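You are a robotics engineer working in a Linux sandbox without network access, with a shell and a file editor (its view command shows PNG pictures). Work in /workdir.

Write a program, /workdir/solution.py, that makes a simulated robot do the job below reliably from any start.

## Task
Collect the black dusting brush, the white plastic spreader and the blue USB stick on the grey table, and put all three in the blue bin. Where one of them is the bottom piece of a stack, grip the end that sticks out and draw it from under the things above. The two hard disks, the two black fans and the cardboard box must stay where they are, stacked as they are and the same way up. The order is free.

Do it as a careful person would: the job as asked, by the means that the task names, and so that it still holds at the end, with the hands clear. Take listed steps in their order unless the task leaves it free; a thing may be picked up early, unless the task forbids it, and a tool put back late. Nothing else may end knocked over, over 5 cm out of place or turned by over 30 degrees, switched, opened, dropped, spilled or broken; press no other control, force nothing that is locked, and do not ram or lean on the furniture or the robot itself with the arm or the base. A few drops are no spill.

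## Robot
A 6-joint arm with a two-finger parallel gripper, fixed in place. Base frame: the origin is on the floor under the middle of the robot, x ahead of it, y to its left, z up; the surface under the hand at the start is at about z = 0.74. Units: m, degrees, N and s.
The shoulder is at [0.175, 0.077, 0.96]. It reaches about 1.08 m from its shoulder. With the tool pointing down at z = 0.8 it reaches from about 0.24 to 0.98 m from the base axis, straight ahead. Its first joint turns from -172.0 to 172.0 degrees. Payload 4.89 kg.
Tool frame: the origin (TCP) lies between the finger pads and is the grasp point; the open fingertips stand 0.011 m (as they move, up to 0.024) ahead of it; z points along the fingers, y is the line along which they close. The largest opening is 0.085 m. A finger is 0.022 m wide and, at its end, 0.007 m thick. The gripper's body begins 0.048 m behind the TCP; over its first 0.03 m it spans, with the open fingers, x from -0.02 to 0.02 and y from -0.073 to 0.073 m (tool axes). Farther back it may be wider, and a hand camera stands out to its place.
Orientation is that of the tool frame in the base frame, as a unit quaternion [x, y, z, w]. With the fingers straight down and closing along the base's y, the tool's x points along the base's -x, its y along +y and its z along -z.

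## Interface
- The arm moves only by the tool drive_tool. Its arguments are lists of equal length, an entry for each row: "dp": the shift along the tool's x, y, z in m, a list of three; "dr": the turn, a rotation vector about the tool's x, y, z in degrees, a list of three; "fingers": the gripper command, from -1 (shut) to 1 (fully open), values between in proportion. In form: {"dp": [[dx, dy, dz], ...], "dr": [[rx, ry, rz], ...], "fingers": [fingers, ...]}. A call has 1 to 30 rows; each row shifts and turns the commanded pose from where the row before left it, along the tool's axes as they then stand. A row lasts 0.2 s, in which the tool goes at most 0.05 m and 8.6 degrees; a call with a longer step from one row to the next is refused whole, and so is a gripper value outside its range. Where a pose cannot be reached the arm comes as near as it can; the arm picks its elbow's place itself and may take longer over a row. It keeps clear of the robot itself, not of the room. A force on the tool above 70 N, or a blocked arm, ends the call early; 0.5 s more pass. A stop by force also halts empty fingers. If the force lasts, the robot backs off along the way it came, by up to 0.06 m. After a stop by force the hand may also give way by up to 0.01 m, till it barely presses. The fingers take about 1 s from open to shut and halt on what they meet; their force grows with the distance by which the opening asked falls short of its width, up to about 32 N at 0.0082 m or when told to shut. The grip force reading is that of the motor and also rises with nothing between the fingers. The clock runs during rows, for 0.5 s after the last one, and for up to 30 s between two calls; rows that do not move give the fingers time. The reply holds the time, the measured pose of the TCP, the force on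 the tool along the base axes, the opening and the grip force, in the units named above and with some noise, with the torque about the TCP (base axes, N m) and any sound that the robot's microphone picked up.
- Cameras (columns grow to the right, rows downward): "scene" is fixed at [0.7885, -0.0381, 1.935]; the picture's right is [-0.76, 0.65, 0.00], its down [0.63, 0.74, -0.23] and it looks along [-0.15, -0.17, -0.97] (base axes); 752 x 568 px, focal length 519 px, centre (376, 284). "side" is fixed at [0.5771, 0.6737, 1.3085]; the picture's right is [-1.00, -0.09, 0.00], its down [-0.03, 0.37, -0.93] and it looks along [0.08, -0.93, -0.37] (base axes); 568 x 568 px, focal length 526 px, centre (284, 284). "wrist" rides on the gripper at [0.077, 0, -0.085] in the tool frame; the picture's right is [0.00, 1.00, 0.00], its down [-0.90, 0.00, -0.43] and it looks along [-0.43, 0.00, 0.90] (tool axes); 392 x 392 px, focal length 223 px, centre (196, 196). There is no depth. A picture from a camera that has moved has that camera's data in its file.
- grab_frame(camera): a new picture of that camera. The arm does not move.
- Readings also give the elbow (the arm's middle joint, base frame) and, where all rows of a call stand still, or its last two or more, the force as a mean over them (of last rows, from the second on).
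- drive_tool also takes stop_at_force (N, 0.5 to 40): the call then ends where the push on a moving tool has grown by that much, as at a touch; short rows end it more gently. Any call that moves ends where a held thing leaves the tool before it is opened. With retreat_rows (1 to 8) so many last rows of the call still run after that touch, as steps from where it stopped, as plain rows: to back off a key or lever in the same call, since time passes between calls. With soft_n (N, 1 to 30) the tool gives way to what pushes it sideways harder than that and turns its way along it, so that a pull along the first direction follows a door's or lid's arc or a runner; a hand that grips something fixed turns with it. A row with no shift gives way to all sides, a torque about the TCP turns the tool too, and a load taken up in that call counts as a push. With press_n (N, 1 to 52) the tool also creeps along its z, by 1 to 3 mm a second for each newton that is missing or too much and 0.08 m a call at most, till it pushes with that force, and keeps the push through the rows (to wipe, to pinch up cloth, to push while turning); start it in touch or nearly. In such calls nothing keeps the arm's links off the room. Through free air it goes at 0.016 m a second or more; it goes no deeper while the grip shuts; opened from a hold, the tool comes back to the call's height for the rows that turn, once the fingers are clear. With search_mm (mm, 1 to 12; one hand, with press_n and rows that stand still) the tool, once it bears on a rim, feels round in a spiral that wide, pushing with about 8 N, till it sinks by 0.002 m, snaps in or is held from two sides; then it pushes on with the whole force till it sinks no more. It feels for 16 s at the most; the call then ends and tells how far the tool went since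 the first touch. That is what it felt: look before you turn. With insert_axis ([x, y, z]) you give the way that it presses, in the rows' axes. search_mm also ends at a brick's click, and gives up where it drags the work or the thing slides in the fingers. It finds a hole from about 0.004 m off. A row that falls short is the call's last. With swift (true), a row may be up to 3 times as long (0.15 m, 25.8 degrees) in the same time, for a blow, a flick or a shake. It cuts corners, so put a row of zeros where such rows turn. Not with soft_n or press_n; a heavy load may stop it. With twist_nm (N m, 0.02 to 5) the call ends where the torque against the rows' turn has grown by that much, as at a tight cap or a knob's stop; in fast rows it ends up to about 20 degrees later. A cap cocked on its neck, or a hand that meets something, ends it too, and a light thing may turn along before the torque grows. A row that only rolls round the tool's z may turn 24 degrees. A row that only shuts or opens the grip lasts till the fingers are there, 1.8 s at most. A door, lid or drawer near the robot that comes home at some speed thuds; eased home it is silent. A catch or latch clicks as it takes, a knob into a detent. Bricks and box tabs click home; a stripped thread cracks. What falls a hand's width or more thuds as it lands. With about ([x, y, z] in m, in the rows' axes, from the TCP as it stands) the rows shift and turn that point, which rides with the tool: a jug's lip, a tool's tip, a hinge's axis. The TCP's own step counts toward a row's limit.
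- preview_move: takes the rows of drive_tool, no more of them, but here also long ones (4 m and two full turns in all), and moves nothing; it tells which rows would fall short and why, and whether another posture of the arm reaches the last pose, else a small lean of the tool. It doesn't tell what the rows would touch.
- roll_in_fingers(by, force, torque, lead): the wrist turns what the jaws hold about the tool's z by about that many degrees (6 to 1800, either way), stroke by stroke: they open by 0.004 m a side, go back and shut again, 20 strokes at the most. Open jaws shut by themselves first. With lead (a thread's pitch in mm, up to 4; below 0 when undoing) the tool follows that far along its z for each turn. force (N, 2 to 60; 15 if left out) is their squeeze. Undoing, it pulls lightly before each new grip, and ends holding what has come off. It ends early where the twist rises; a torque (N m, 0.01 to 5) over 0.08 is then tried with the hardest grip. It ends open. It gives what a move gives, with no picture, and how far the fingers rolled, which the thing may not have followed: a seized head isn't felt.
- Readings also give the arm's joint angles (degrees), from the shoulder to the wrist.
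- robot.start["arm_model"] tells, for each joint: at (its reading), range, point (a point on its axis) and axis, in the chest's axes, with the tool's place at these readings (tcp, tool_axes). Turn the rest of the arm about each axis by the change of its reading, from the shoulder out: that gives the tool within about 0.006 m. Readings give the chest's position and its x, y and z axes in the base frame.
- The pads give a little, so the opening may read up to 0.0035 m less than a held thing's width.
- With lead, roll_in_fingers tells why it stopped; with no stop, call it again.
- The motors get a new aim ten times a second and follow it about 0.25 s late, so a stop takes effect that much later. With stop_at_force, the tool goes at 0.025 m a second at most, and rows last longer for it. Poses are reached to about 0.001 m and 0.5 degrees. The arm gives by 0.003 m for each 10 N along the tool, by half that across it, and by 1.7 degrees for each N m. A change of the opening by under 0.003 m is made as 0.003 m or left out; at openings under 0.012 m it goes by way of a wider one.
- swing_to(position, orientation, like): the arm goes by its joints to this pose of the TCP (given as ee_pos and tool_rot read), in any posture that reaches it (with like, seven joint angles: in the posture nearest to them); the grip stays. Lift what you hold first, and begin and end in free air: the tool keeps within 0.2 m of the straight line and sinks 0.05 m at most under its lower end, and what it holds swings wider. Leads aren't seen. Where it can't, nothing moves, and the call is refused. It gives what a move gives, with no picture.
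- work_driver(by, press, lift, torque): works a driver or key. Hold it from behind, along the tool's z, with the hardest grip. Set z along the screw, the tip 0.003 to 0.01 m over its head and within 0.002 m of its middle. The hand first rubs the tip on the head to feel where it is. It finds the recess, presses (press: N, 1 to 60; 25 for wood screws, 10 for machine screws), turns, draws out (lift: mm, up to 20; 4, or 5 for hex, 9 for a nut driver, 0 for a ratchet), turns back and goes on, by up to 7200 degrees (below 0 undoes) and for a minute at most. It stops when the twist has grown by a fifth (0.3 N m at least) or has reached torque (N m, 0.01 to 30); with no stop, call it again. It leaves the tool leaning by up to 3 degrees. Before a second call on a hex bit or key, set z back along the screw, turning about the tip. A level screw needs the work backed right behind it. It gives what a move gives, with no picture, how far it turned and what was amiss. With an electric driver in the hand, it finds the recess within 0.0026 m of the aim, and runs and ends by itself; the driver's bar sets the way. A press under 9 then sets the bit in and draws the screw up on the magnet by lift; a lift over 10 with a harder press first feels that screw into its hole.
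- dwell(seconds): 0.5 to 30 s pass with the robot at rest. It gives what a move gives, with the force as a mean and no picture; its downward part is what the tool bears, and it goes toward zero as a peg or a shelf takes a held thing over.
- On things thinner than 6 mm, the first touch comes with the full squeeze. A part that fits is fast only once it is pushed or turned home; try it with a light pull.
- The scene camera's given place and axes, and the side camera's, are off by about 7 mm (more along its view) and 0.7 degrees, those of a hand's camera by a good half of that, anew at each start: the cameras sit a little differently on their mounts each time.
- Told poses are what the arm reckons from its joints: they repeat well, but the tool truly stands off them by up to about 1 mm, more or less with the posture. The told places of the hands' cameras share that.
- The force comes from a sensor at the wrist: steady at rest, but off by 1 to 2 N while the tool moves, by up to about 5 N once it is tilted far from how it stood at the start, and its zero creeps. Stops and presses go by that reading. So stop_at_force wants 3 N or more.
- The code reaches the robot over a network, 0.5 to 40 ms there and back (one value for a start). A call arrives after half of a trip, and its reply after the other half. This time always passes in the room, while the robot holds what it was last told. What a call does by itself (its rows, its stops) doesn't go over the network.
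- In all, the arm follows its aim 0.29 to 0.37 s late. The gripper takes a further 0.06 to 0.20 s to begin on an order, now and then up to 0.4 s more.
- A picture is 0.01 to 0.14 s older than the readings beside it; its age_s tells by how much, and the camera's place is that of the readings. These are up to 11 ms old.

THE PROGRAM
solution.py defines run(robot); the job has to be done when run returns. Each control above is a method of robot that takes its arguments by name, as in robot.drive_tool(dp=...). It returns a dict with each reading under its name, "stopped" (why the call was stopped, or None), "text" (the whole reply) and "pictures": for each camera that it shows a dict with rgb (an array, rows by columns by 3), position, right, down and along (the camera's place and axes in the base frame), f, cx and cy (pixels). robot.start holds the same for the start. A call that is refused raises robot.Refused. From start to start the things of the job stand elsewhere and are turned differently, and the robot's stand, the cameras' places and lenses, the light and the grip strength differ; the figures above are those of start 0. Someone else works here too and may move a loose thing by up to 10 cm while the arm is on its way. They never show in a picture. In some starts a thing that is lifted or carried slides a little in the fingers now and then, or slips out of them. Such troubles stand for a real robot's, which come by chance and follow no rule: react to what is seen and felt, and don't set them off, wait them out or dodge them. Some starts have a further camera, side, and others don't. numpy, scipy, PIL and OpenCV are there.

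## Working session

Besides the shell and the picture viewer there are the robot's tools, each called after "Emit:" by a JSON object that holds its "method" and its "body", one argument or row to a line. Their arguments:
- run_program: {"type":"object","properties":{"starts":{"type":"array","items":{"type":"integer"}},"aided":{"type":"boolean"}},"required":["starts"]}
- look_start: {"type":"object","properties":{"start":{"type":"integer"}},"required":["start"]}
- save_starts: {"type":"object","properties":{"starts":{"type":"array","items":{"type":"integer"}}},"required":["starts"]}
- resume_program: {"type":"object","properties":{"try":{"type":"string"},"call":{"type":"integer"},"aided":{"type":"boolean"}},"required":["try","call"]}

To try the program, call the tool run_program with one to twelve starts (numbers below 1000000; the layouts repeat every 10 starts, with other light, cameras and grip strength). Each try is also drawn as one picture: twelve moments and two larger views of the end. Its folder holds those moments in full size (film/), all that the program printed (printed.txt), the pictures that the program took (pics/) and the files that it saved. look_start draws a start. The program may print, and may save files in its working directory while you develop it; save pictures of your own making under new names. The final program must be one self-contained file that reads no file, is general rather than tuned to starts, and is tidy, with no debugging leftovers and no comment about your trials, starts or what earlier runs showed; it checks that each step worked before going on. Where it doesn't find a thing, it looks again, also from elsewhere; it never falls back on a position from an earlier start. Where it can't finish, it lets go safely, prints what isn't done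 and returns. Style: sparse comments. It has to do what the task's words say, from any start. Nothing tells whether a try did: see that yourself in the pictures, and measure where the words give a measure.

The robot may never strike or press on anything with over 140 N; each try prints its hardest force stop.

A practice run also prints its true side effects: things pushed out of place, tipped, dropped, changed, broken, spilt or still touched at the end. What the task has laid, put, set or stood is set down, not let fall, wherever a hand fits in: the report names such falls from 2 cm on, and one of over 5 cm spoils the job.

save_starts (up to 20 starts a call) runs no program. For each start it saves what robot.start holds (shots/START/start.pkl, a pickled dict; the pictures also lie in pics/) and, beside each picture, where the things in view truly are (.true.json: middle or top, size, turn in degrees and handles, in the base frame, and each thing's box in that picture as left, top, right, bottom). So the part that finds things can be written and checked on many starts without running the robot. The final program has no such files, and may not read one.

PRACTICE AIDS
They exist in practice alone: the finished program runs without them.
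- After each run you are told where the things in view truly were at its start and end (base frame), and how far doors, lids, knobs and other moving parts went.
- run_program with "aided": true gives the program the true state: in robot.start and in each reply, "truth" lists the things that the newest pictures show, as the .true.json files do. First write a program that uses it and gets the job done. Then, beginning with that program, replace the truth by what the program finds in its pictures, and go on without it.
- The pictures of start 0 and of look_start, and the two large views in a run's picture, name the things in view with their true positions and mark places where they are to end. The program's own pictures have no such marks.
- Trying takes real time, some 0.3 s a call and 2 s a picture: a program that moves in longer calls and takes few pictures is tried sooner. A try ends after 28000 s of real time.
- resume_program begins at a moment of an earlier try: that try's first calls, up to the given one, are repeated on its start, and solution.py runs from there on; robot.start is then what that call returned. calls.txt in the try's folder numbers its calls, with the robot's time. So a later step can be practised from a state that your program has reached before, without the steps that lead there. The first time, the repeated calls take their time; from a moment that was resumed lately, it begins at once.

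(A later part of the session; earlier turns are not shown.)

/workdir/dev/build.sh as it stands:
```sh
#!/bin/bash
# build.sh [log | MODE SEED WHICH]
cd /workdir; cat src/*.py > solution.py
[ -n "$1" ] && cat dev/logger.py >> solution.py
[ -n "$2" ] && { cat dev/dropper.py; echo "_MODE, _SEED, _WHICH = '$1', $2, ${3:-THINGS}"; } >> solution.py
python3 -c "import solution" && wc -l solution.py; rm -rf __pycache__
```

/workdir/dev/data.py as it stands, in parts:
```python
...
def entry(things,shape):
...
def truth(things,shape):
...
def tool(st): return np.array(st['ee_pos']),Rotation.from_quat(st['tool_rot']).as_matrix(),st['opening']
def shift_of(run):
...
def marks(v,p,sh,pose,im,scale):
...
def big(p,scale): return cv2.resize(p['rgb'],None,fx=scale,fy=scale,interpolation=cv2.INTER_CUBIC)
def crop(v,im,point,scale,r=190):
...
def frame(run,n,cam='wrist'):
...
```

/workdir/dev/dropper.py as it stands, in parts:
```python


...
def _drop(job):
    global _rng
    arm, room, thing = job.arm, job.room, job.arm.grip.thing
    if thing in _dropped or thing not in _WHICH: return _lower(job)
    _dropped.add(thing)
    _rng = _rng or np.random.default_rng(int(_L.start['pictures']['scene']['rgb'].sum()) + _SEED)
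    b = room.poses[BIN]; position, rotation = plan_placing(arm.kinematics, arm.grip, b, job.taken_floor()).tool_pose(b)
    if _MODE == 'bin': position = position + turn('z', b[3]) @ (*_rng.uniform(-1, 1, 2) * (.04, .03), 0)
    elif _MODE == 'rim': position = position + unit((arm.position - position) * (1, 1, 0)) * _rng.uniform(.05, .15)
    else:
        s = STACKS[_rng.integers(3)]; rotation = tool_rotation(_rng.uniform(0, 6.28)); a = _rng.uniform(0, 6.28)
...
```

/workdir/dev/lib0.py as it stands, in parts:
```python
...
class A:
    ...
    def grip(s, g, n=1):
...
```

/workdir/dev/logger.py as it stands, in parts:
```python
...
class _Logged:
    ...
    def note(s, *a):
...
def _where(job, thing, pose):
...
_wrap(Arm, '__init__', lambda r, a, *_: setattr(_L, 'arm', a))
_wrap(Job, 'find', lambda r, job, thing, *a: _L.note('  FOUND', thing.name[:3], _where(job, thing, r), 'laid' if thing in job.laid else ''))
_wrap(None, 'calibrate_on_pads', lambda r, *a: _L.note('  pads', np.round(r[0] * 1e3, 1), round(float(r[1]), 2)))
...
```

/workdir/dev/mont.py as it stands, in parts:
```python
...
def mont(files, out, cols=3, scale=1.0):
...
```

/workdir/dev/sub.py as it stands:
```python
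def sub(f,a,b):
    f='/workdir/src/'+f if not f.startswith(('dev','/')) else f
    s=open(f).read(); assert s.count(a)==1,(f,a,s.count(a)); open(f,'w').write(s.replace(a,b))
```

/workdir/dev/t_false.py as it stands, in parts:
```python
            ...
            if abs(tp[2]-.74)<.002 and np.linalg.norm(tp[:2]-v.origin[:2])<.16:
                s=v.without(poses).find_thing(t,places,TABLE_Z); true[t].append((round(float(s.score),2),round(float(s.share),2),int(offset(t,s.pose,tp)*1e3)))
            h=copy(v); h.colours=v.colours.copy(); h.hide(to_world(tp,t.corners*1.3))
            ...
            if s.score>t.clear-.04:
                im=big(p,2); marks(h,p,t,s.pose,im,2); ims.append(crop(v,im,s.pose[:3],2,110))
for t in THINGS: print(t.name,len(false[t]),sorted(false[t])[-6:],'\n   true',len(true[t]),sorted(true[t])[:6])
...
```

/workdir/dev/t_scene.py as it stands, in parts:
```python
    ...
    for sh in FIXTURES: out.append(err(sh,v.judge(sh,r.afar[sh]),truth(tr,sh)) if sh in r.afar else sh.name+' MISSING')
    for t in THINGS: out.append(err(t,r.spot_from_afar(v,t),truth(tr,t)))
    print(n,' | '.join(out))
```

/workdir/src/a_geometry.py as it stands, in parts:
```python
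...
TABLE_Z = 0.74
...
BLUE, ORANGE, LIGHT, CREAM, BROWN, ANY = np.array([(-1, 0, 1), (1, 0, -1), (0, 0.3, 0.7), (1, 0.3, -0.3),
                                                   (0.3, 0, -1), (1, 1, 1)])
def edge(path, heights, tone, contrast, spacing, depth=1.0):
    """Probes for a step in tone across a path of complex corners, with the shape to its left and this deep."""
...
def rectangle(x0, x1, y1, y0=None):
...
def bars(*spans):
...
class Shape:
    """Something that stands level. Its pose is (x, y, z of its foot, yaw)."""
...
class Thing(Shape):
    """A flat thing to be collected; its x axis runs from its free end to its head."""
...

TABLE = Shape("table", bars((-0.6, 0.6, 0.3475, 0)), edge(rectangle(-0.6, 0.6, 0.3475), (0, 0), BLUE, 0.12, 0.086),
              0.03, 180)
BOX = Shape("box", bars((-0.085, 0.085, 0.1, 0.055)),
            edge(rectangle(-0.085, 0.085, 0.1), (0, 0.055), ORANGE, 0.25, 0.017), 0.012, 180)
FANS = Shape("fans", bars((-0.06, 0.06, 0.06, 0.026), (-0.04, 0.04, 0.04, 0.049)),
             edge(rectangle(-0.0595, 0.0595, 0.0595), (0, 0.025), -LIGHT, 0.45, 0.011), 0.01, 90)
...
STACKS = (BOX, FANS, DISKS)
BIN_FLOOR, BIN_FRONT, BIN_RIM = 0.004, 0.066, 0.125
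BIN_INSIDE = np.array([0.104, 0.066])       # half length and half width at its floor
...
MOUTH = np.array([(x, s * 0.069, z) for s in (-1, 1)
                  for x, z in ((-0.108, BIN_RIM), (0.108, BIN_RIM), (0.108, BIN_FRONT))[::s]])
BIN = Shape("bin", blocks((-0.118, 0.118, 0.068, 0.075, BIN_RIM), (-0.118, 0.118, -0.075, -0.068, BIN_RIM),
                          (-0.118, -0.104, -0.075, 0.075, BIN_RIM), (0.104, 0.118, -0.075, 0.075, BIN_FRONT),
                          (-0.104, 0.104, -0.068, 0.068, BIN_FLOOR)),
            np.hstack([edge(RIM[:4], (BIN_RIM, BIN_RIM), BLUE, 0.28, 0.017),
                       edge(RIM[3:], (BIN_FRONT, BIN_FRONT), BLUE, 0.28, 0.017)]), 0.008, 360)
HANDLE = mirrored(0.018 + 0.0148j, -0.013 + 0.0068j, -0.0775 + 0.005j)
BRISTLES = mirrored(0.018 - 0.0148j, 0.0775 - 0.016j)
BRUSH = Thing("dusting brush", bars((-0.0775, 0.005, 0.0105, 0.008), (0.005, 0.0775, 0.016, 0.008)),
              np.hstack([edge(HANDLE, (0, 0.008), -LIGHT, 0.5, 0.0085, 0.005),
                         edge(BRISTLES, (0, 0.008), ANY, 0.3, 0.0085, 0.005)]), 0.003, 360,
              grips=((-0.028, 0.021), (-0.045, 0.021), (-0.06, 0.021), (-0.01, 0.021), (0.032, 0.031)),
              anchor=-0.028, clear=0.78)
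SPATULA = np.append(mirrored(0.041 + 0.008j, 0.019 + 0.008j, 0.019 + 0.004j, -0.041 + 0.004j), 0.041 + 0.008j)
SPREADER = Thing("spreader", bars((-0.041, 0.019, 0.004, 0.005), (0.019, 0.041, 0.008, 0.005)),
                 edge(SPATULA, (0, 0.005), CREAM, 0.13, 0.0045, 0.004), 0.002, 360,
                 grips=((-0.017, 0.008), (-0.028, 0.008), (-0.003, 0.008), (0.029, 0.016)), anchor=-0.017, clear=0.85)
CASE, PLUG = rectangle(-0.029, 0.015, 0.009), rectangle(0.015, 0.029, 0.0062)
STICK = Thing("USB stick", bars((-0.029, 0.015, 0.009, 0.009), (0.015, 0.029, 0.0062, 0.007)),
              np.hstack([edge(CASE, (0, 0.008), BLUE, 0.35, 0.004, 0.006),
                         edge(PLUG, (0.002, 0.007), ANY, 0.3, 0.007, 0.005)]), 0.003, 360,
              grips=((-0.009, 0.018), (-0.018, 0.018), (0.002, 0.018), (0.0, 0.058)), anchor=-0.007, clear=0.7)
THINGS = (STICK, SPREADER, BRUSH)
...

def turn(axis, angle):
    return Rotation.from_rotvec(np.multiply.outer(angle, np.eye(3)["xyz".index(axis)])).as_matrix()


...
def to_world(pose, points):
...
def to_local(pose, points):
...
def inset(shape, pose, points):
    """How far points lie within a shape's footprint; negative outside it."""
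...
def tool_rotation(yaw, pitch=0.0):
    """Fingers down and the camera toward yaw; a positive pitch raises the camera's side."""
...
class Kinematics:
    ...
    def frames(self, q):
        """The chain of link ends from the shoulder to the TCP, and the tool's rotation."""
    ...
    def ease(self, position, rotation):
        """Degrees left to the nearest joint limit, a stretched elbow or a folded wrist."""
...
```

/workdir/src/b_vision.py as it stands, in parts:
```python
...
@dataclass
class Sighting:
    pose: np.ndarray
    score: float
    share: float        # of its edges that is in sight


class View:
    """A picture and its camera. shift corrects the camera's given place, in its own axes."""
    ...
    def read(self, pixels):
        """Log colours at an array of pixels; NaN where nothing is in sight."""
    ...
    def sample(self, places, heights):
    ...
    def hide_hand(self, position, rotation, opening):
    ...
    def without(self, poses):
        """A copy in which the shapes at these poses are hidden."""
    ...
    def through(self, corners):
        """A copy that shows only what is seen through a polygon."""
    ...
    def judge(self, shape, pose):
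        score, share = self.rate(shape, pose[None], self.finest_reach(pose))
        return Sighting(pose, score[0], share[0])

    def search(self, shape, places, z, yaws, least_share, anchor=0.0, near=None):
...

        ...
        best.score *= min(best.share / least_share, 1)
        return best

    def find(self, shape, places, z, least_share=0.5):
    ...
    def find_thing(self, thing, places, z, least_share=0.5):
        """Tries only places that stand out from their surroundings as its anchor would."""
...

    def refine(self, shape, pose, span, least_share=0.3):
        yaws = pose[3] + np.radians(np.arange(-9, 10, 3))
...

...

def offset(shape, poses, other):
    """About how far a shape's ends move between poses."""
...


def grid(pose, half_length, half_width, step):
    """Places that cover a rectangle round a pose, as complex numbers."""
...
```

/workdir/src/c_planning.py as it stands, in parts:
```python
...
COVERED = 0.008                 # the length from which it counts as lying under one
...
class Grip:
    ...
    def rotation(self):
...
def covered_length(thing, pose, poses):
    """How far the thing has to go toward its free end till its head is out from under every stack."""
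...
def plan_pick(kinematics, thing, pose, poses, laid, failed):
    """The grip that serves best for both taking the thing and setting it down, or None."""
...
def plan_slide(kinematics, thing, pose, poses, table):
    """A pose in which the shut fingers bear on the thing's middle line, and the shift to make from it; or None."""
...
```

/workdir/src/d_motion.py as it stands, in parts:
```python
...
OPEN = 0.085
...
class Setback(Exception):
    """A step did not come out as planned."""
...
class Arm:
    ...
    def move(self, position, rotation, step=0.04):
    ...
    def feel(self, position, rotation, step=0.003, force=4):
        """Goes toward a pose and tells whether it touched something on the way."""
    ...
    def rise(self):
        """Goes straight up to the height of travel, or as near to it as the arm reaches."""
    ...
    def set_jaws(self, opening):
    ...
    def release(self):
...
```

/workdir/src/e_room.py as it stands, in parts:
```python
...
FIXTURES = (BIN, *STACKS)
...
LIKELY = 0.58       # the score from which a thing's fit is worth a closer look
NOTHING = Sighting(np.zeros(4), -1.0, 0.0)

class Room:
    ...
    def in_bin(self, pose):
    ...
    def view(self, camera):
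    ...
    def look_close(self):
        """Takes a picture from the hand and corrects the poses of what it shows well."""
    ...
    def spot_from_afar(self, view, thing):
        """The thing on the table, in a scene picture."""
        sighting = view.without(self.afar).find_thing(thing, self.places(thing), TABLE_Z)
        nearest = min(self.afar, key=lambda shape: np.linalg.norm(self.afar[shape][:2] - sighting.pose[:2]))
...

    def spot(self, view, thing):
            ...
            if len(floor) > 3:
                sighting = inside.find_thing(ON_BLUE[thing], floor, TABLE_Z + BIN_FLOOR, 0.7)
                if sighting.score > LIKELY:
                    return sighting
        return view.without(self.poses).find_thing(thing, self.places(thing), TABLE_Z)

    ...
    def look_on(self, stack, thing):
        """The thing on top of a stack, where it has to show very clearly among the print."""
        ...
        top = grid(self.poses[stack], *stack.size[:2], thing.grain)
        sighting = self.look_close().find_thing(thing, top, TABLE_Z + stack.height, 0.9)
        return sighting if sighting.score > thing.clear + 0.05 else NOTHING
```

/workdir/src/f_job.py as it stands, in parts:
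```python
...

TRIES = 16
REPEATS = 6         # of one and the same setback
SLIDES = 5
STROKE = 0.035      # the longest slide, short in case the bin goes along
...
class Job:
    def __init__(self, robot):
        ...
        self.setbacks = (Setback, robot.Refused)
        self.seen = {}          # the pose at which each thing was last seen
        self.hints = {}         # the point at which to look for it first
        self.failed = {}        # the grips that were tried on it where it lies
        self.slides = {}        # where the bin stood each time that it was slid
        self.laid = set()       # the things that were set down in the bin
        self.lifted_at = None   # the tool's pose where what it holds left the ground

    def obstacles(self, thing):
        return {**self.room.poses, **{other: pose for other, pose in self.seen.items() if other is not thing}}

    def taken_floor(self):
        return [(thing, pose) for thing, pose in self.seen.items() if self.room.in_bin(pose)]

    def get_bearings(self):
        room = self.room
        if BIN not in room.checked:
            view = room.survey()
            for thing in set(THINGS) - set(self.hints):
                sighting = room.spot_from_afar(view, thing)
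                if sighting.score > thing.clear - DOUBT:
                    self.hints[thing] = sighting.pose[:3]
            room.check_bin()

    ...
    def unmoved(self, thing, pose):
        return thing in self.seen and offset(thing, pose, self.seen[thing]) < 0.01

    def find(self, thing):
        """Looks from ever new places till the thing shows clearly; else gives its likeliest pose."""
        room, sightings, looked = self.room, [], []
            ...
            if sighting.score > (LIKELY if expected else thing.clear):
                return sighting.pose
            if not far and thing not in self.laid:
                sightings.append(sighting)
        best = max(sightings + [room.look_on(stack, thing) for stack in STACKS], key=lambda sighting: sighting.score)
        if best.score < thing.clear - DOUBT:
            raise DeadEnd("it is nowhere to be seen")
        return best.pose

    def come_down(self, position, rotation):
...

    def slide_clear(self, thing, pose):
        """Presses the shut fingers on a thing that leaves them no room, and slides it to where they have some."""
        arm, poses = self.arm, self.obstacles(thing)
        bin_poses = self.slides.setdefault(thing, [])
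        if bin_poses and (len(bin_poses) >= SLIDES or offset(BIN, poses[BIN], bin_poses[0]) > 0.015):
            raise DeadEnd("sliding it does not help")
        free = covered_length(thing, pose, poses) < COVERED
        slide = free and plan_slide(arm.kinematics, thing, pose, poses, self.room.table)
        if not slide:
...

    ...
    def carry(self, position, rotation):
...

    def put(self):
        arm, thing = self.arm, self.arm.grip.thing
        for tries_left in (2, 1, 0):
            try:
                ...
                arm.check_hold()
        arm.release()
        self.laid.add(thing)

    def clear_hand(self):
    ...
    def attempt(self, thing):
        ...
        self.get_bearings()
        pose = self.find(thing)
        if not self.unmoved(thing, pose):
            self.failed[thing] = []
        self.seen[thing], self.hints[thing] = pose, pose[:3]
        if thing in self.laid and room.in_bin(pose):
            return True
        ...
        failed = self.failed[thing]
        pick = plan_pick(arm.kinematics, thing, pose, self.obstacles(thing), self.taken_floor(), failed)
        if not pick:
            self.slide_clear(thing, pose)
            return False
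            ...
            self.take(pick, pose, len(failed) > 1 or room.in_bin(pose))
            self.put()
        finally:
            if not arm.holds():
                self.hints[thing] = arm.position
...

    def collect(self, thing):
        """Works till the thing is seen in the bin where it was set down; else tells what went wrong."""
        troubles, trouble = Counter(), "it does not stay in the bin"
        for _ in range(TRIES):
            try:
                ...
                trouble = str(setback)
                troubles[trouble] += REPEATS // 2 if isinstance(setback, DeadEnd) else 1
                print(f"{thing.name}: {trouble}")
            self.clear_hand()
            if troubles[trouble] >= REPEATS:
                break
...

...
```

View /tmp/m.png

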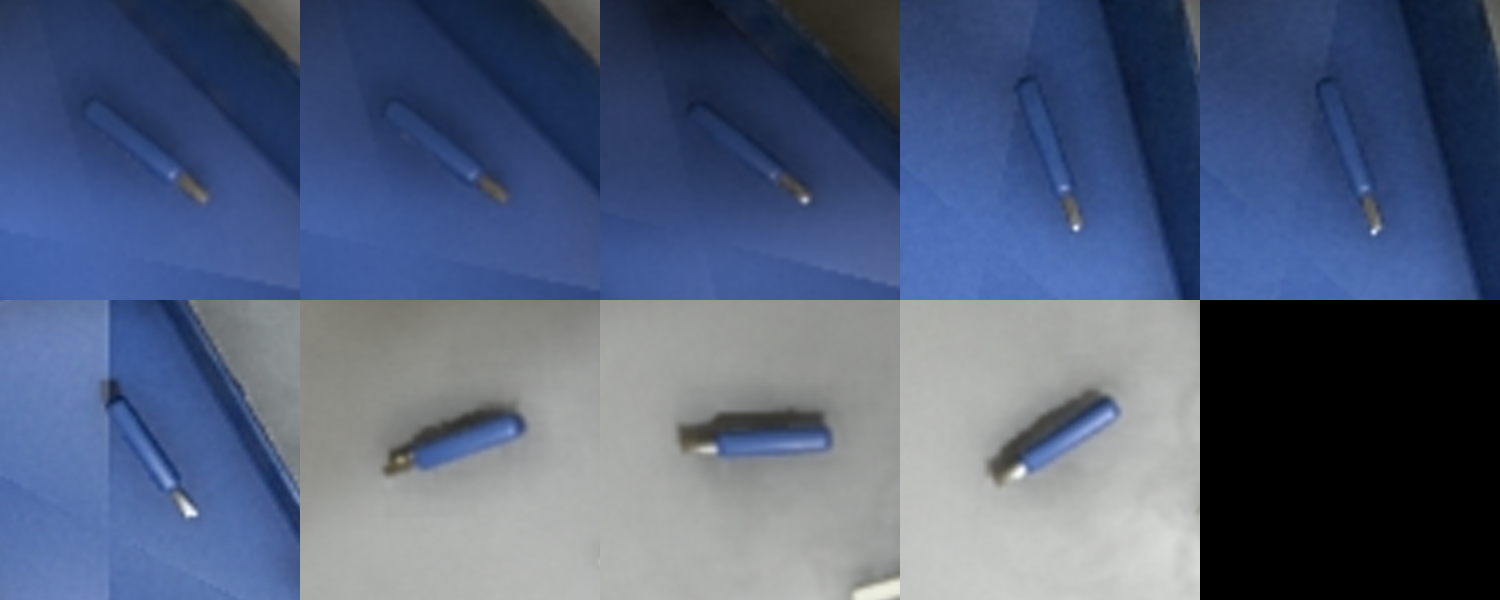

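```bash
cd /workdir && python3 - <<'E'
exec(open('dev/sub.py').read())
sub('a_geometry.py','grips=((-0.017, 0.008), (-0.028, 0.008), (-0.003, 0.008), (0.029, 0.016)), anchor','grips=((-0.017, 0.008), (-0.028, 0.008), (-0.003, 0.008)), anchor')
s=open('src/a_geometry.py').read()
a=s.index('CASE, PLUG = rectangle'); b=s.index('def turn(axis')
s=s[:a]+'''(STICK, STICK_ON_BLUE), (EDGEWAYS, EDGEWAYS_ON_BLUE) = (stick_looks(0.018, 0.009, 0.0124, 0.005),
                                                        stick_looks(0.009, 0.018, 0.005, 0.0124))
THINGS = (STICK, SPREADER, BRUSH)

# The ways in which each thing may show on the grey table and on the bin's blue floor.
ON_GREY = {BRUSH: [BRUSH], SPREADER: [SPREADER], STICK: [STICK, EDGEWAYS]}
ON_BLUE = {BRUSH: [replace(BRUSH, probes=np.hstack([edge(HANDLE, (0, 0.008), BROWN, 0.3, 0.0085, 0.005),
                                                    edge(BRISTLES, (0, 0.008), ANY, 0.3, 0.0085, 0.005)]))],
           SPREADER: [replace(SPREADER, probes=edge(SPATULA, (0, 0.005), CREAM, 0.5, 0.0045, 0.004))],
           STICK: [STICK_ON_BLUE, EDGEWAYS_ON_BLUE]}


'''+s[b:]
s=s.replace('''(STICK, STICK_ON_BLUE), (EDGEWAYS, EDGEWAYS_ON_BLUE) = (stick_looks(0.018, 0.009, 0.0124, 0.005),
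                                                        stick_looks(0.009, 0.018, 0.005, 0.0124))
''','''STICK, STICK_ON_BLUE = stick_looks(0.018, 0.009, 0.0124, 0.005)
EDGEWAYS, EDGEWAYS_ON_BLUE = stick_looks(0.009, 0.018, 0.005, 0.0124)
''')
s=s.replace('''

TABLE = Shape("table"''','''

def stick_looks(width, height, plug_width, plug_height):
    """The USB stick on grey and on blue, with the measures that it has as it lies."""
    case, plug = rectangle(-0.029, 0.015, width / 2), rectangle(0.015, 0.029, plug_width / 2)
    case_span, plug_span = (0, height - 0.001), ((height - plug_height) / 2, (height + plug_height) / 2)
    stick = Thing("USB stick", bars((-0.029, 0.015, width / 2, height), (0.015, 0.029, plug_width / 2, plug_span[1])),
                  np.hstack([edge(case, case_span, BLUE, 0.35, 0.004, width / 3),
                             edge(plug, plug_span, ANY, 0.3, 0.007, 0.4 * plug_width)]), 0.003, 360,
                  grips=((-0.009, width), (-0.018, width), (0.002, width), (0.0, 0.058)), anchor=-0.007, clear=0.7)
    on_blue = np.hstack([edge(plug, plug_span, ORANGE, 0.35, 0.003, 0.4 * plug_width),
                         edge(case[:4], case_span, ANY, 0.12, 0.006, 0.003)])
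    return stick, replace(stick, probes=on_blue, anchor=0.022)


TABLE = Shape("table"''')
open('src/a_geometry.py','w').write(s)

sub('b_vision.py','''class Sighting:
    pose''','''class Sighting:
    shape: Shape
    pose''')
sub('b_vision.py','return Sighting(pose, score[0], share[0])','return Sighting(shape, pose, score[0], share[0])')
sub('b_vision.py','''    def refine(self''','''    def find_any(self, looks, places, z, least_share=0.5):
        return clearest(self.find_thing(look, places, z, least_share) for look in looks)

    def refine(self''')
sub('b_vision.py','''def offset(shape''','''def clearest(sightings):
    return max(sightings, key=lambda sighting: sighting.score)


def offset(shape''')
sub('e_room.py','Sighting(np.zeros(4), -1.0, 0.0)','Sighting(TABLE, np.zeros(4), -1.0, 0.0)')
sub('e_room.py','view.without(self.afar).find_thing(thing, ','view.without(self.afar).find_any(ON_GREY[thing], ')
sub('e_room.py','inside.find_thing(ON_BLUE[thing]','inside.find_any(ON_BLUE[thing]')
sub('e_room.py','view.without(self.poses).find_thing(thing, ','view.without(self.poses).find_any(ON_GREY[thing], ')
sub('e_room.py','self.look_close().find_thing(thing, top','self.look_close().find_any(ON_GREY[thing], top')

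sub('f_job.py','''TRIES = 16
REPEATS = 6         # of one and the same setback
''','''TRIES = 24
REPEATS = 6         # of the same setback while a thing lies in one place
''')
sub('f_job.py','''# the pose at which each thing was last seen''','''# the last sighting of each thing''')
sub('f_job.py','''        self.failed = {}        # the grips that were tried on it where it lies
''','''        self.failed = {}        # the grips that were tried on it where it lies
        self.troubles = {}      # how often each setback was met with it there
''')
sub('f_job.py','''        return {**self.room.poses, **{other: pose for other, pose in self.seen.items() if other is not thing}}
''','''        others = {sighting.shape: sighting.pose for other, sighting in self.seen.items() if other is not thing}
        return {**self.room.poses, **others}
''')
sub('f_job.py','''        return [(thing, pose) for thing, pose in self.seen.items() if self.room.in_bin(pose)]
''','''        return [(sighting.shape, sighting.pose) for sighting in self.seen.values() if self.room.in_bin(sighting.pose)]
''')
sub('f_job.py','offset(thing, pose, self.seen[thing]) < 0.01','offset(thing, pose, self.seen[thing].pose) < 0.01')
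sub('f_job.py','else gives its likeliest pose','else gives its likeliest sighting')
sub('f_job.py','''                return sighting.pose
            if not far''','''                return sighting
            if not far''')
sub('f_job.py','''        best = max(sightings + [room.look_on(stack, thing) for stack in STACKS], key=lambda sighting: sighting.score)
''','''        best = clearest(sightings + [room.look_on(stack, thing) for stack in STACKS])
''')
sub('f_job.py','        return best.pose\n','        return best\n')
sub('f_job.py','''    def slide_clear(self, thing, pose):''','''    def slide_clear(self, thing):''')
sub('f_job.py','''        arm, poses = self.arm, self.obstacles(thing)
        bin_poses''','''        arm, poses = self.arm, self.obstacles(thing)
        shape, pose = self.seen[thing].shape, self.seen[thing].pose
        bin_poses''')
sub('f_job.py','''        free = covered_length(thing, pose, poses) < COVERED
        slide = free and plan_slide(arm.kinematics, thing, pose''','''        free = covered_length(shape, pose, poses) < COVERED
        slide = free and plan_slide(arm.kinematics, shape, pose''')
sub('f_job.py','''        room = self.room
        if room.in_bin(pose):
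            sighting = room.view("wrist").refine(ON_BLUE[thing], pose, 0.008)
        else:
            higher = {shape: at for shape, at in room.poses.items() if at[2] + shape.height > pose[2] + 0.003}
            sighting = room.view("wrist").without(higher).refine(thing, pose, 0.01)
''','''        room, view = self.room, self.room.view("wrist")
        if room.in_bin(pose):
            sighting = view.refine(thing, pose, 0.008)
        else:
            higher = {shape: at for shape, at in room.poses.items() if at[2] + shape.height > pose[2] + 0.003}
            sighting = view.without(higher).refine(thing, pose, 0.01)
''')
sub('f_job.py','''    def put(self):
        arm, thing = self.arm, self.arm.grip.thing
''','''    def put(self):
        arm = self.arm
''')
sub('f_job.py','''        arm.release()
        self.laid.add(thing)
''','''        arm.release()
''')
sub('f_job.py','''        pose = self.find(thing)
        if not self.unmoved(thing, pose):
            self.failed[thing] = []
        self.seen[thing], self.hints[thing] = pose, pose[:3]
''','''        sighting = self.find(thing)
        pose = sighting.pose
        if not self.unmoved(thing, pose):
            self.failed[thing], self.troubles[thing] = [], Counter()
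        self.seen[thing], self.hints[thing] = sighting, pose[:3]
''')
sub('f_job.py','plan_pick(arm.kinematics, thing, pose,','plan_pick(arm.kinematics, sighting.shape, pose,')
sub('f_job.py','self.slide_clear(thing, pose)','self.slide_clear(thing)')
sub('f_job.py','''            self.put()
''','''            self.put()
            self.laid.add(thing)
''')
sub('f_job.py','''        troubles, trouble = Counter(), "it does not stay in the bin"
''','''        self.troubles[thing], trouble = Counter(), "it does not stay in the bin"
''')
sub('f_job.py','''                troubles[trouble] += REPEATS''','''                self.troubles[thing][trouble] += REPEATS''')
sub('f_job.py','''            if troubles[trouble] >= REPEATS''','''            if self.troubles[thing][trouble] >= REPEATS''')
s=open('dev/logger.py').read()
s=s.replace("_where(job, thing, r), 'laid'","_where(job, thing, r.pose), 'EDGE' * (r.shape.height > .012), 'laid'")
open('dev/logger.py','w').write(s)
s=open('dev/dropper.py').read()
s=s.replace("job.arm.grip.thing\n","next(t for t in THINGS if t.name == job.arm.grip.thing.name)\n")
open('dev/dropper.py','w').write(s)
E
dev/build.sh; awk 'length>120{print FILENAME": "FNR": "length}' src/*.py
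cat > dev/t_edge.py <<'E'
exec(open('dev/data.py').read())
import collections
R=collections.defaultdict(list)
for f in sorted(sum([glob.glob(f'runs/{p}*/log.pkl') for p in sys.argv[1:]],[])):
    run=f.split('/')[1]; sh=shift_of(run); seen=[]
    for i,p,st,T,s0 in frames(run):
        e=entry(T,STICK); pos,Rm,o=tool(st); b=truth(T,BIN)
        if i==0 or not e or b is None or pos[2]<1.0 or o<.08: continue
        tp=truth(T,STICK); v=View(p,sh); inb=inset(BIN,b,tp[:3])>0; edge_=45<e['tilt']<135
        key=np.r_[pos,tp[:2]]
        if any(np.linalg.norm(key-q)<.03 for q in seen): continue
        if inb:
            if inset(BIN,b,v.origin)<-.03: continue
            v.hide_hand(pos,Rm,o); w=v.through(to_world(b,MOUTH)); floor=grid(b,*BIN_INSIDE,.002)
            others=[truth(T,t) for t in THINGS[1:]]
            if any(x is not None and inset(BIN,b,x[:3])>0 for x in others): continue
            floor=floor[w.sample(floor[None],TABLE_Z+2*BIN_FLOOR)[0]@BLUE<.22]
            if len(floor)<=3: R['bin',edge_].append((0,0,-1,-1,run[4:],i)); seen.append(key); continue
            ss=[w.find_thing(l,floor,TABLE_Z+BIN_FLOOR,.7) for l in ON_BLUE[STICK]]
        else:
            if np.linalg.norm(tp[:2]-v.origin[:2])>.16 or tp[2]>.745: continue
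            poses={s:truth(T,s) for s in FIXTURES}; poses={k:x for k,x in poses.items() if x is not None}
            v.hide_hand(pos,Rm,o); w=v.without(poses)
            ss=[w.find_thing(l,grid(tp,.25,.25,.003),TABLE_Z) for l in ON_GREY[STICK]]
        seen.append(key); s=clearest(ss); dy=(np.degrees(s.pose[3]-tp[3])+180)%360-180
        R['bin' if inb else 'table',edge_].append((round(float(ss[edge_].score),2),round(float(ss[not edge_].score),2),int(np.linalg.norm(s.pose[:2]-tp[:2])*1e3),int(dy),run[4:],i))
for k,v in R.items():
    print(k,len(v),'wrong model:',sum(x[1]>x[0] for x in v),'median',np.median([x[0] for x in v]))
    print('  lowest',*sorted(v)[:7]); print('  closest',*sorted(v,key=lambda x:x[0]-x[1])[:4])
E
time python3 dev/t_edge.py 014 016 017
```

```text
1274 solution.py
('table', False) 30 wrong model: 0 median 0.84
  lowest (0.79, 0.56, 5, 0, 'start44', 143) (0.79, 0.64, 1, 0, 'start9', 5) (0.81, 0.64, 1, 0, 'start47', 5) (0.81, 0.64, 3, 2, 'start4', 18) (0.81, 0.65, 2, 0, 'start49', 5) (0.81, 0.68, 1, 0, 'start0', 5) (0.81, 0.7, 2, 1, 'start41', 19)
  closest (0.83, 0.75, 0, -6, 'start47', 72) (0.81, 0.7, 2, 1, 'start41', 19) (0.84, 0.72, 3, 0, 'start38', 5) (0.81, 0.68, 1, 0, 'start0', 5)
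('bin', False) 36 wrong model: 7 median 0.87
  lowest (0, 0, -1, -1, 'start32', 69) (0.67, 0.83, 5, 15, 'start35', 50) (0.69, 0.81, 5, 4, 'start4', 48) (0.73, 0.82, 2, 7, 'start4', 35) (0.79, 0.85, 3, -7, 'start9', 45) (0.8, 0.78, 34, 108, 'start47', 92) (0.81, 0.79, 4, 0, 'start44', 175)
  closest (0.67, 0.83, 5, 15, 'start35', 50) (0.69, 0.81, 5, 4, 'start4', 48) (0.73, 0.82, 2, 7, 'start4', 35) (0.79, 0.85, 3, -7, 'start9', 45)
('bin', True) 6 wrong model: 0 median 0.815
  lowest (0.77, 0.6, 2, -1, 'start0', 38) (0.78, 0.57, 2, 4, 'start0', 42) (0.8, 0.63, 3, 2, 'start0', 33) (0.83, 0.75, 4, 2, 'start3', 75) (0.84, 0.68, 2, -7, 'start0', 46) (0.86, 0.64, 2, 3, 'start3', 79)
  closest (0.83, 0.75, 4, 2, 'start3', 75) (0.84, 0.68, 2, -7, 'start0', 46) (0.8, 0.63, 3, 2, 'start0', 33) (0.77, 0.6, 2, -1, 'start0', 38)
('table', True) 6 wrong model: 0 median 0.8049999999999999
  lowest (0.76, 0.53, 4, 2, 'start44', 29) (0.78, 0.57, 2, 2, 'start44', 31) (0.78, 0.6, 3, -4, 'start44', 58) (0.83, 0.54, 4, -3, 'start44', 25) (0.85, 0.56, 0, 1, 'start44', 72) (0.87, 0.56, 1, 0, 'start44', 22)
  closest (0.78, 0.6, 3, -4, 'start44', 58) (0.78, 0.57, 2, 2, 'start44', 31) (0.76, 0.53, 4, 2, 'start44', 29) (0.83, 0.54, 4, -3, 'start44', 25)
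real	0m22.474s
user	0m21.499s
sys	0m0.698s
```

```bash
cd /workdir && python3 - <<'E'
exec(open('dev/data.py').read())
ims=[]
for run,n in (('016_start35',50),('014_start4',48),('014_start4',35),('014_start9',45),('017_start47',92),('016_start32',69)):
    i,p,st,T,s0=frame(run,n); v=View(p,shift_of(run)); e=entry(T,STICK); b=truth(T,BIN)
    print(run,e['tilt'],np.round(to_local(b,np.array(e['centre']))*1e3),round(e['yaw']-np.degrees(b[3])))
    ims.append(crop(v,big(p,4),e['centre'],4,130))
mont(ims,'/tmp/m.png',6)
E
```

```text
016_start35 0 [ 22. -30.   8.] 310
014_start4 180 [-1. 34.  8.] 147
014_start4 180 [-1. 34.  8.] 147
014_start9 0 [-69. -10.   8.] -224
017_start47 180 [ 2. 23.  8.] 92
016_start32 0 [-37.  26.   8.] 265
```

View /tmp/m.png

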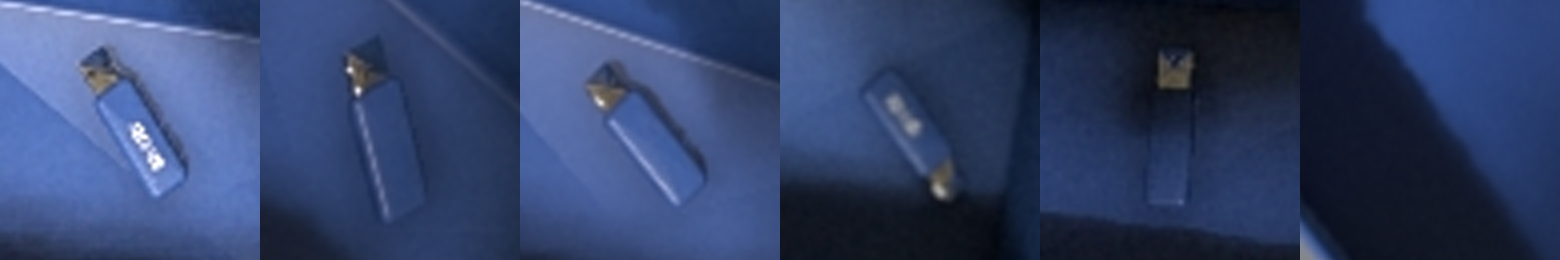

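```bash
cd /workdir && python3 - <<'E'
exec(open('dev/sub.py').read())
sub('a_geometry.py','grips=((-0.009, width), (-0.018, width), (0.002, width), (0.0, 0.058))','grips=((-0.009, 0.018), (-0.018, 0.018), (0.002, 0.018), (0.0, 0.058))')
s=open('dev/dropper.py').read()
s=s.replace("    if _MODE == 'bin':","""    if _MODE in ('edge', 'edgebin'):
        if _MODE == 'edge':
            position = np.append((room.poses[FANS][:2] + b[:2]) / 2 + (.03, -.05), 0); rotation = tool_rotation(np.pi * .75)
        job.carry(position, rotation); lying = arm.rotation @ arm.grip.rotation.T; axis = lying[:, 0]
        best = max((Rotation.from_rotvec(axis * np.radians(a)).as_matrix() @ arm.rotation for a in (-62, 62)), key=lambda r: arm.kinematics.ease(arm.position, r))
        if _MODE == 'edge':
            arm.move(arm.position, best); arm.feel(np.append(arm.position[:2], TABLE_Z + .03), best, .005)
        else: arm.move(arm.position, best)
        arm.set_jaws(OPEN); arm.set_jaws(0.0); arm.grip = None; arm.rise(); arm.move(arm.position, rotation); _L.note('  SETBACK DROP'); raise Setback('dropped')
    if _MODE == 'bin':""")
open('dev/dropper.py','w').write(s)
E
dev/build.sh edge 1 "(STICK,)"
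cat > /tmp/false.py <<'E'
import re
s=open('dev/t_false.py').read().replace('find_thing(t,','find_any(ON_GREY[t],').replace("marks(h,p,t,","marks(h,p,s.shape,").replace("for t in THINGS:\n            tp","for t in THINGS[:1]:\n            tp")
exec(s)
E
python3 /tmp/false.py 015 017 2>&1 | head -3; cat dev/t_scene.py
```

```text
1363 solution.py
USB stick 104 [(0.48, 0.5, 35), (0.48, 0.6, 69), (0.51, 0.5, 17), (0.51, 0.55, 44), (0.54, 0.5, 26), (0.54, 0.5, 36)] 
   true 25 [(0.76, 1.0, 4), (0.77, 0.95, 2), (0.78, 1.0, 2), (0.78, 1.0, 3), (0.79, 1.0, 2), (0.81, 0.95, 1)]
spreader 0 [] 
exec(open('dev/data.py').read())
class Fake:
    def __init__(s,st): s.start=st
    def grab_frame(s,camera): return s.start
for n in map(int,sys.argv[1:]):
    st=pickle.load(open(f'shots/{n}/start.pkl','rb')); tr=json.load(open(f'shots/{n}/pics/000_scene.true.json'))['things']
    r=Room(Arm(Fake(st))); v=r.look_over(); out=[]
    for sh in FIXTURES: out.append(err(sh,v.judge(sh,r.afar[sh]),truth(tr,sh)) if sh in r.afar else sh.name+' MISSING')
    for t in THINGS: out.append(err(t,r.spot_from_afar(v,t),truth(tr,t)))
    print(n,' | '.join(out))
```

Emit:
{"method": "run_program", "body": {
  "starts": [655,51,53,54],
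  "aided": true
}}

```text
start 655: the program crashed; ended at 16 s after 5 calls; force stops 0; side effects: none; picture: runs/020_start655/film.png
truly, at the start (base frame, m): dusting brush middle [0.728, -0.432, 0.744], turned -135.0 degrees; blue spares bin middle [0.914, -0.016, 0.802], turned -172.0 degrees; paste spreader middle [0.565, -0.255, 0.743], turned -135.0 degrees; usb stick middle [0.439, -0.523, 0.744], turned -135.0 degrees; white-tagged hard disk middle [0.637, -0.523, 0.779], turned -135.0 degrees; yellow-tagged hard disk middle [0.636, -0.523, 0.753], turned -135.0 degrees; large case fan middle [0.509, -0.311, 0.753], turned -135.0 degrees; small case fan middle [0.509, -0.311, 0.776], turned -135.0 degrees; boxed dvd drive middle [0.354, -0.608, 0.767], turned -135.0 degrees; computer mouse middle [0.636, -0.071, 0.759], turned -135.0 degrees
truly, at the end (base frame, m): dusting brush middle [0.728, -0.432, 0.744], turned -135.0 degrees; blue spares bin middle [0.914, -0.016, 0.802], turned -172.0 degrees; paste spreader middle [0.565, -0.255, 0.743], turned -135.0 degrees; usb stick middle [0.439, -0.523, 0.744], turned -135.0 degrees; white-tagged hard disk middle [0.637, -0.523, 0.779], turned -135.0 degrees; yellow-tagged hard disk middle [0.636, -0.523, 0.753], turned -135.0 degrees; large case fan middle [0.509, -0.311, 0.753], turned -135.0 degrees; small case fan middle [0.509, -0.311, 0.776], turned -135.0 degrees; boxed dvd drive middle [0.354, -0.608, 0.767], turned -135.0 degrees; small fan rotor middle [0.509, -0.311, 0.777], turned to 0.0 degrees (shut 0.0, open 360.0); large fan rotor middle [0.509, -0.311, 0.754], turned to 0.0 degrees (shut 0.0, open 360.0)
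truly, parts that move: small fan rotor turns from 0 (shut) to 360 (open) degrees: 0 at the start, 0 to 0 on the way, 0 at the end; large fan rotor turns from 0 (shut) to 360 (open) degrees: 0 at the start, 0 to 0 on the way, 0 at the end
Traceback (most recent call last):
  File "solution.py", line 1332, in run
    _run(_L)
    ~~~~^^^^
  File "solution.py", line 1266, in run
    troubles = {thing: job.collect(thing) for thing in THINGS}
                       ~~~~~~~~~~~^^^^^^^
  File "solution.py", line 1243, in collect
    if self.attempt(thing):
       ~~~~~~~~~~~~^^^^^^^
  File "solution.py", line 1215, in attempt
    sighting = self.find(thing)
  File "solution.py", line 1307, in g
    r = f(*a, **k); say(r, *a, **k); return r
                    ~~~^^^^^^^^^^^^
  File "solution.py", line 1321, in <lambda>
    _wrap(Job, 'find', lambda r, job, thing, *a: _L.note('  FOUND', thing.name[:3], _where(job, thing, r.pose), 'EDGE' * (r.shape.height > .012), 'laid' if thing in job.laid else ''))
                                                                                                                ~~~~~~~^~~~~~~~~~~~~~~~~~~~~~~~~
TypeError: can't multiply sequence by non-int of type 'numpy.bool'

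start 51: the program crashed; ended at 16 s after 5 calls; force stops 0; side effects: none; picture: runs/020_start51/film.png
truly, at the start (base frame, m): dusting brush middle [0.763, -0.467, 0.744], turned -135.0 degrees; blue spares bin middle [1.011, -0.114, 0.802], turned 34.0 degrees; paste spreader middle [0.601, -0.29, 0.743], turned -135.0 degrees; usb stick middle [0.474, -0.559, 0.744], turned -135.0 degrees; white-tagged hard disk middle [0.672, -0.559, 0.779], turned -135.0 degrees; yellow-tagged hard disk middle [0.671, -0.558, 0.753], turned -135.0 degrees; large case fan middle [0.544, -0.346, 0.753], turned -135.0 degrees; small case fan middle [0.544, -0.347, 0.776], turned -135.0 degrees; boxed dvd drive middle [0.389, -0.643, 0.767], turned -135.0 degrees; computer mouse middle [0.672, -0.106, 0.759], turned -135.0 degrees; small fan rotor middle [0.544, -0.347, 0.777], turned to 0.0 degrees (shut 0.0, open 360.0)
truly, at the end (base frame, m): dusting brush middle [0.763, -0.467, 0.744], turned -135.0 degrees; blue spares bin middle [1.011, -0.114, 0.802], turned 34.0 degrees; paste spreader middle [0.601, -0.29, 0.743], turned -135.0 degrees; usb stick middle [0.474, -0.559, 0.744], turned -135.0 degrees; white-tagged hard disk middle [0.672, -0.559, 0.779], turned -135.0 degrees; yellow-tagged hard disk middle [0.671, -0.558, 0.753], turned -135.0 degrees; large case fan middle [0.544, -0.346, 0.753], turned -135.0 degrees; small case fan middle [0.544, -0.347, 0.776], turned -135.0 degrees; boxed dvd drive middle [0.389, -0.643, 0.767], turned -135.0 degrees; small fan rotor middle [0.544, -0.347, 0.777], turned to 0.0 degrees (shut 0.0, open 360.0); large fan rotor middle [0.544, -0.346, 0.754], turned to 0.0 degrees (shut 0.0, open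 360.0)
truly, parts that move: small fan rotor turns from 0 (shut) to 360 (open) degrees: 0 at the start, 0 to 0 on the way, 0 at the end; large fan rotor turns from 0 (shut) to 360 (open) degrees: 0 at the start, 0 to 0 on the way, 0 at the end
Traceback (most recent call last):
  File "solution.py", line 1332, in run
    _run(_L)
    ~~~~^^^^
  File "solution.py", line 1266, in run
    troubles = {thing: job.collect(thing) for thing in THINGS}
                       ~~~~~~~~~~~^^^^^^^
  File "solution.py", line 1243, in collect
    if self.attempt(thing):
       ~~~~~~~~~~~~^^^^^^^
  File "solution.py", line 1215, in attempt
    sighting = self.find(thing)
  File "solution.py", line 1307, in g
    r = f(*a, **k); say(r, *a, **k); return r
                    ~~~^^^^^^^^^^^^
  File "solution.py", line 1321, in <lambda>
    _wrap(Job, 'find', lambda r, job, thing, *a: _L.note('  FOUND', thing.name[:3], _where(job, thing, r.pose), 'EDGE' * (r.shape.height > .012), 'laid' if thing in job.laid else ''))
                                                                                                                ~~~~~~~^~~~~~~~~~~~~~~~~~~~~~~~~
TypeError: can't multiply sequence by non-int of type 'numpy.bool'

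start 53: the program crashed; ended at 19 s after 6 calls; force stops 0; side effects: none; picture: runs/020_start53/film.png
truly, at the start (base frame, m): dusting brush middle [0.763, -0.397, 0.744], turned -135.0 degrees; blue spares bin middle [0.929, 0.03, 0.802], turned -94.0 degrees; paste spreader middle [0.601, -0.22, 0.743], turned -135.0 degrees; usb stick middle [0.474, -0.488, 0.744], turned -135.0 degrees; white-tagged hard disk middle [0.672, -0.488, 0.779], turned -135.0 degrees; yellow-tagged hard disk middle [0.671, -0.487, 0.753], turned -135.0 degrees; large case fan middle [0.544, -0.276, 0.753], turned -135.0 degrees; small case fan middle [0.544, -0.276, 0.776], turned -135.0 degrees; boxed dvd drive middle [0.389, -0.573, 0.767], turned -135.0 degrees; small fan rotor middle [0.544, -0.276, 0.777], turned to 0.0 degrees (shut 0.0, open 360.0); large fan rotor middle [0.544, -0.276, 0.754], turned to 0.0 degrees (shut 0.0, open 360.0)
truly, at the end (base frame, m): dusting brush middle [0.763, -0.397, 0.744], turned -135.0 degrees; blue spares bin middle [0.929, 0.03, 0.802], turned -94.0 degrees; paste spreader middle [0.601, -0.22, 0.743], turned -135.0 degrees; usb stick middle [0.474, -0.488, 0.744], turned -135.0 degrees; white-tagged hard disk middle [0.672, -0.488, 0.779], turned -135.0 degrees; yellow-tagged hard disk middle [0.671, -0.487, 0.753], turned -135.0 degrees; large case fan middle [0.544, -0.276, 0.753], turned -135.0 degrees; small case fan middle [0.544, -0.276, 0.776], turned -135.0 degrees; boxed dvd drive middle [0.389, -0.573, 0.767], turned -135.0 degrees; small fan rotor middle [0.544, -0.276, 0.777], turned to 0.0 degrees (shut 0.0, open 360.0); large fan rotor middle [0.544, -0.276, 0.754], turned to 0.0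 degrees (shut 0.0, open 360.0)
truly, parts that move: small fan rotor turns from 0 (shut) to 360 (open) degrees: 0 at the start, 0 to 0 on the way, 0 at the end; large fan rotor turns from 0 (shut) to 360 (open) degrees: 0 at the start, 0 to 0 on the way, 0 at the end
Traceback (most recent call last):
  File "solution.py", line 1332, in run
    _run(_L)
    ~~~~^^^^
  File "solution.py", line 1266, in run
    troubles = {thing: job.collect(thing) for thing in THINGS}
                       ~~~~~~~~~~~^^^^^^^
  File "solution.py", line 1243, in collect
    if self.attempt(thing):
       ~~~~~~~~~~~~^^^^^^^
  File "solution.py", line 1215, in attempt
    sighting = self.find(thing)
  File "solution.py", line 1307, in g
    r = f(*a, **k); say(r, *a, **k); return r
                    ~~~^^^^^^^^^^^^
  File "solution.py", line 1321, in <lambda>
    _wrap(Job, 'find', lambda r, job, thing, *a: _L.note('  FOUND', thing.name[:3], _where(job, thing, r.pose), 'EDGE' * (r.shape.height > .012), 'laid' if thing in job.laid else ''))
                                                                                                                ~~~~~~~^~~~~~~~~~~~~~~~~~~~~~~~~
TypeError: can't multiply sequence by non-int of type 'numpy.bool'

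start 54: the program crashed; ended at 20 s after 6 calls; force stops 0; side effects: none; picture: runs/020_start54/film.png
truly, at the start (base frame, m): dusting brush middle [0.728, -0.432, 0.744], turned -135.0 degrees; blue spares bin middle [0.967, 0.022, 0.802], turned 14.0 degrees; paste spreader middle [0.565, -0.255, 0.743], turned -135.0 degrees; usb stick middle [0.439, -0.523, 0.744], turned -135.0 degrees; white-tagged hard disk middle [0.637, -0.523, 0.779], turned -135.0 degrees; yellow-tagged hard disk middle [0.636, -0.523, 0.753], turned -135.0 degrees; large case fan middle [0.509, -0.311, 0.753], turned -135.0 degrees; small case fan middle [0.509, -0.311, 0.776], turned -135.0 degrees; boxed dvd drive middle [0.354, -0.608, 0.767], turned -135.0 degrees; small fan rotor middle [0.509, -0.311, 0.777], turned to 0.0 degrees (shut 0.0, open 360.0); computer mouse middle [0.636, -0.071, 0.759], turned -135.0 degrees; large fan rotor middle [0.509, -0.311, 0.754], turned to 0.0 degrees (shut 0.0, open 360.0)
truly, at the end (base frame, m): dusting brush middle [0.728, -0.432, 0.744], turned -135.0 degrees; blue spares bin middle [0.967, 0.022, 0.802], turned 14.0 degrees; paste spreader middle [0.565, -0.255, 0.743], turned -135.0 degrees; usb stick middle [0.439, -0.523, 0.744], turned -135.0 degrees; white-tagged hard disk middle [0.637, -0.523, 0.779], turned -135.0 degrees; yellow-tagged hard disk middle [0.636, -0.523, 0.753], turned -135.0 degrees; large case fan middle [0.509, -0.311, 0.753], turned -135.0 degrees; small case fan middle [0.509, -0.311, 0.776], turned -135.0 degrees; boxed dvd drive middle [0.354, -0.608, 0.767], turned -135.0 degrees; small fan rotor middle [0.509, -0.311, 0.777], turned to 0.0 degrees (shut 0.0, open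 360.0); large fan rotor middle [0.509, -0.311, 0.754], turned to 0.0 degrees (shut 0.0, open 360.0)
truly, parts that move: small fan rotor turns from 0 (shut) to 360 (open) degrees: 0 at the start, 0 to 0 on the way, 0 at the end; large fan rotor turns from 0 (shut) to 360 (open) degrees: 0 at the start, 0 to 0 on the way, 0 at the end
Traceback (most recent call last):
  File "solution.py", line 1332, in run
    _run(_L)
    ~~~~^^^^
  File "solution.py", line 1266, in run
    troubles = {thing: job.collect(thing) for thing in THINGS}
                       ~~~~~~~~~~~^^^^^^^
  File "solution.py", line 1243, in collect
    if self.attempt(thing):
       ~~~~~~~~~~~~^^^^^^^
  File "solution.py", line 1215, in attempt
    sighting = self.find(thing)
  File "solution.py", line 1307, in g
    r = f(*a, **k); say(r, *a, **k); return r
                    ~~~^^^^^^^^^^^^
  File "solution.py", line 1321, in <lambda>
    _wrap(Job, 'find', lambda r, job, thing, *a: _L.note('  FOUND', thing.name[:3], _where(job, thing, r.pose), 'EDGE' * (r.shape.height > .012), 'laid' if thing in job.laid else ''))
                                                                                                                ~~~~~~~^~~~~~~~~~~~~~~~~~~~~~~~~
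TypeError: can't multiply sequence by non-int of type 'numpy.bool'
```

```bash
cd /workdir && sed -i "s/'EDGE' \* (r.shape.height > .012)/'EDGE' if r.shape.height > .012 else ''/" dev/logger.py && dev/build.sh edge 1 "(STICK,)" && python3 dev/t_scene.py 0 3 5 8 11 14 17 19 | sed -E 's/.*(USB [^|]*).*/\1/' | tr '\n' ';'
```

```text
1363 solution.py
USB  9,12,0 0.88 ;USB  3,-5,4 0.81 ;USB  3,-16,1 0.87 ;USB  -17,28,2 0.84 ;USB  -2,-11,-2 0.80 ;USB  12,11,-1 0.80 ;USB  3,-1,-1 0.77 ;USB  6,30,7 0.82 ;
```

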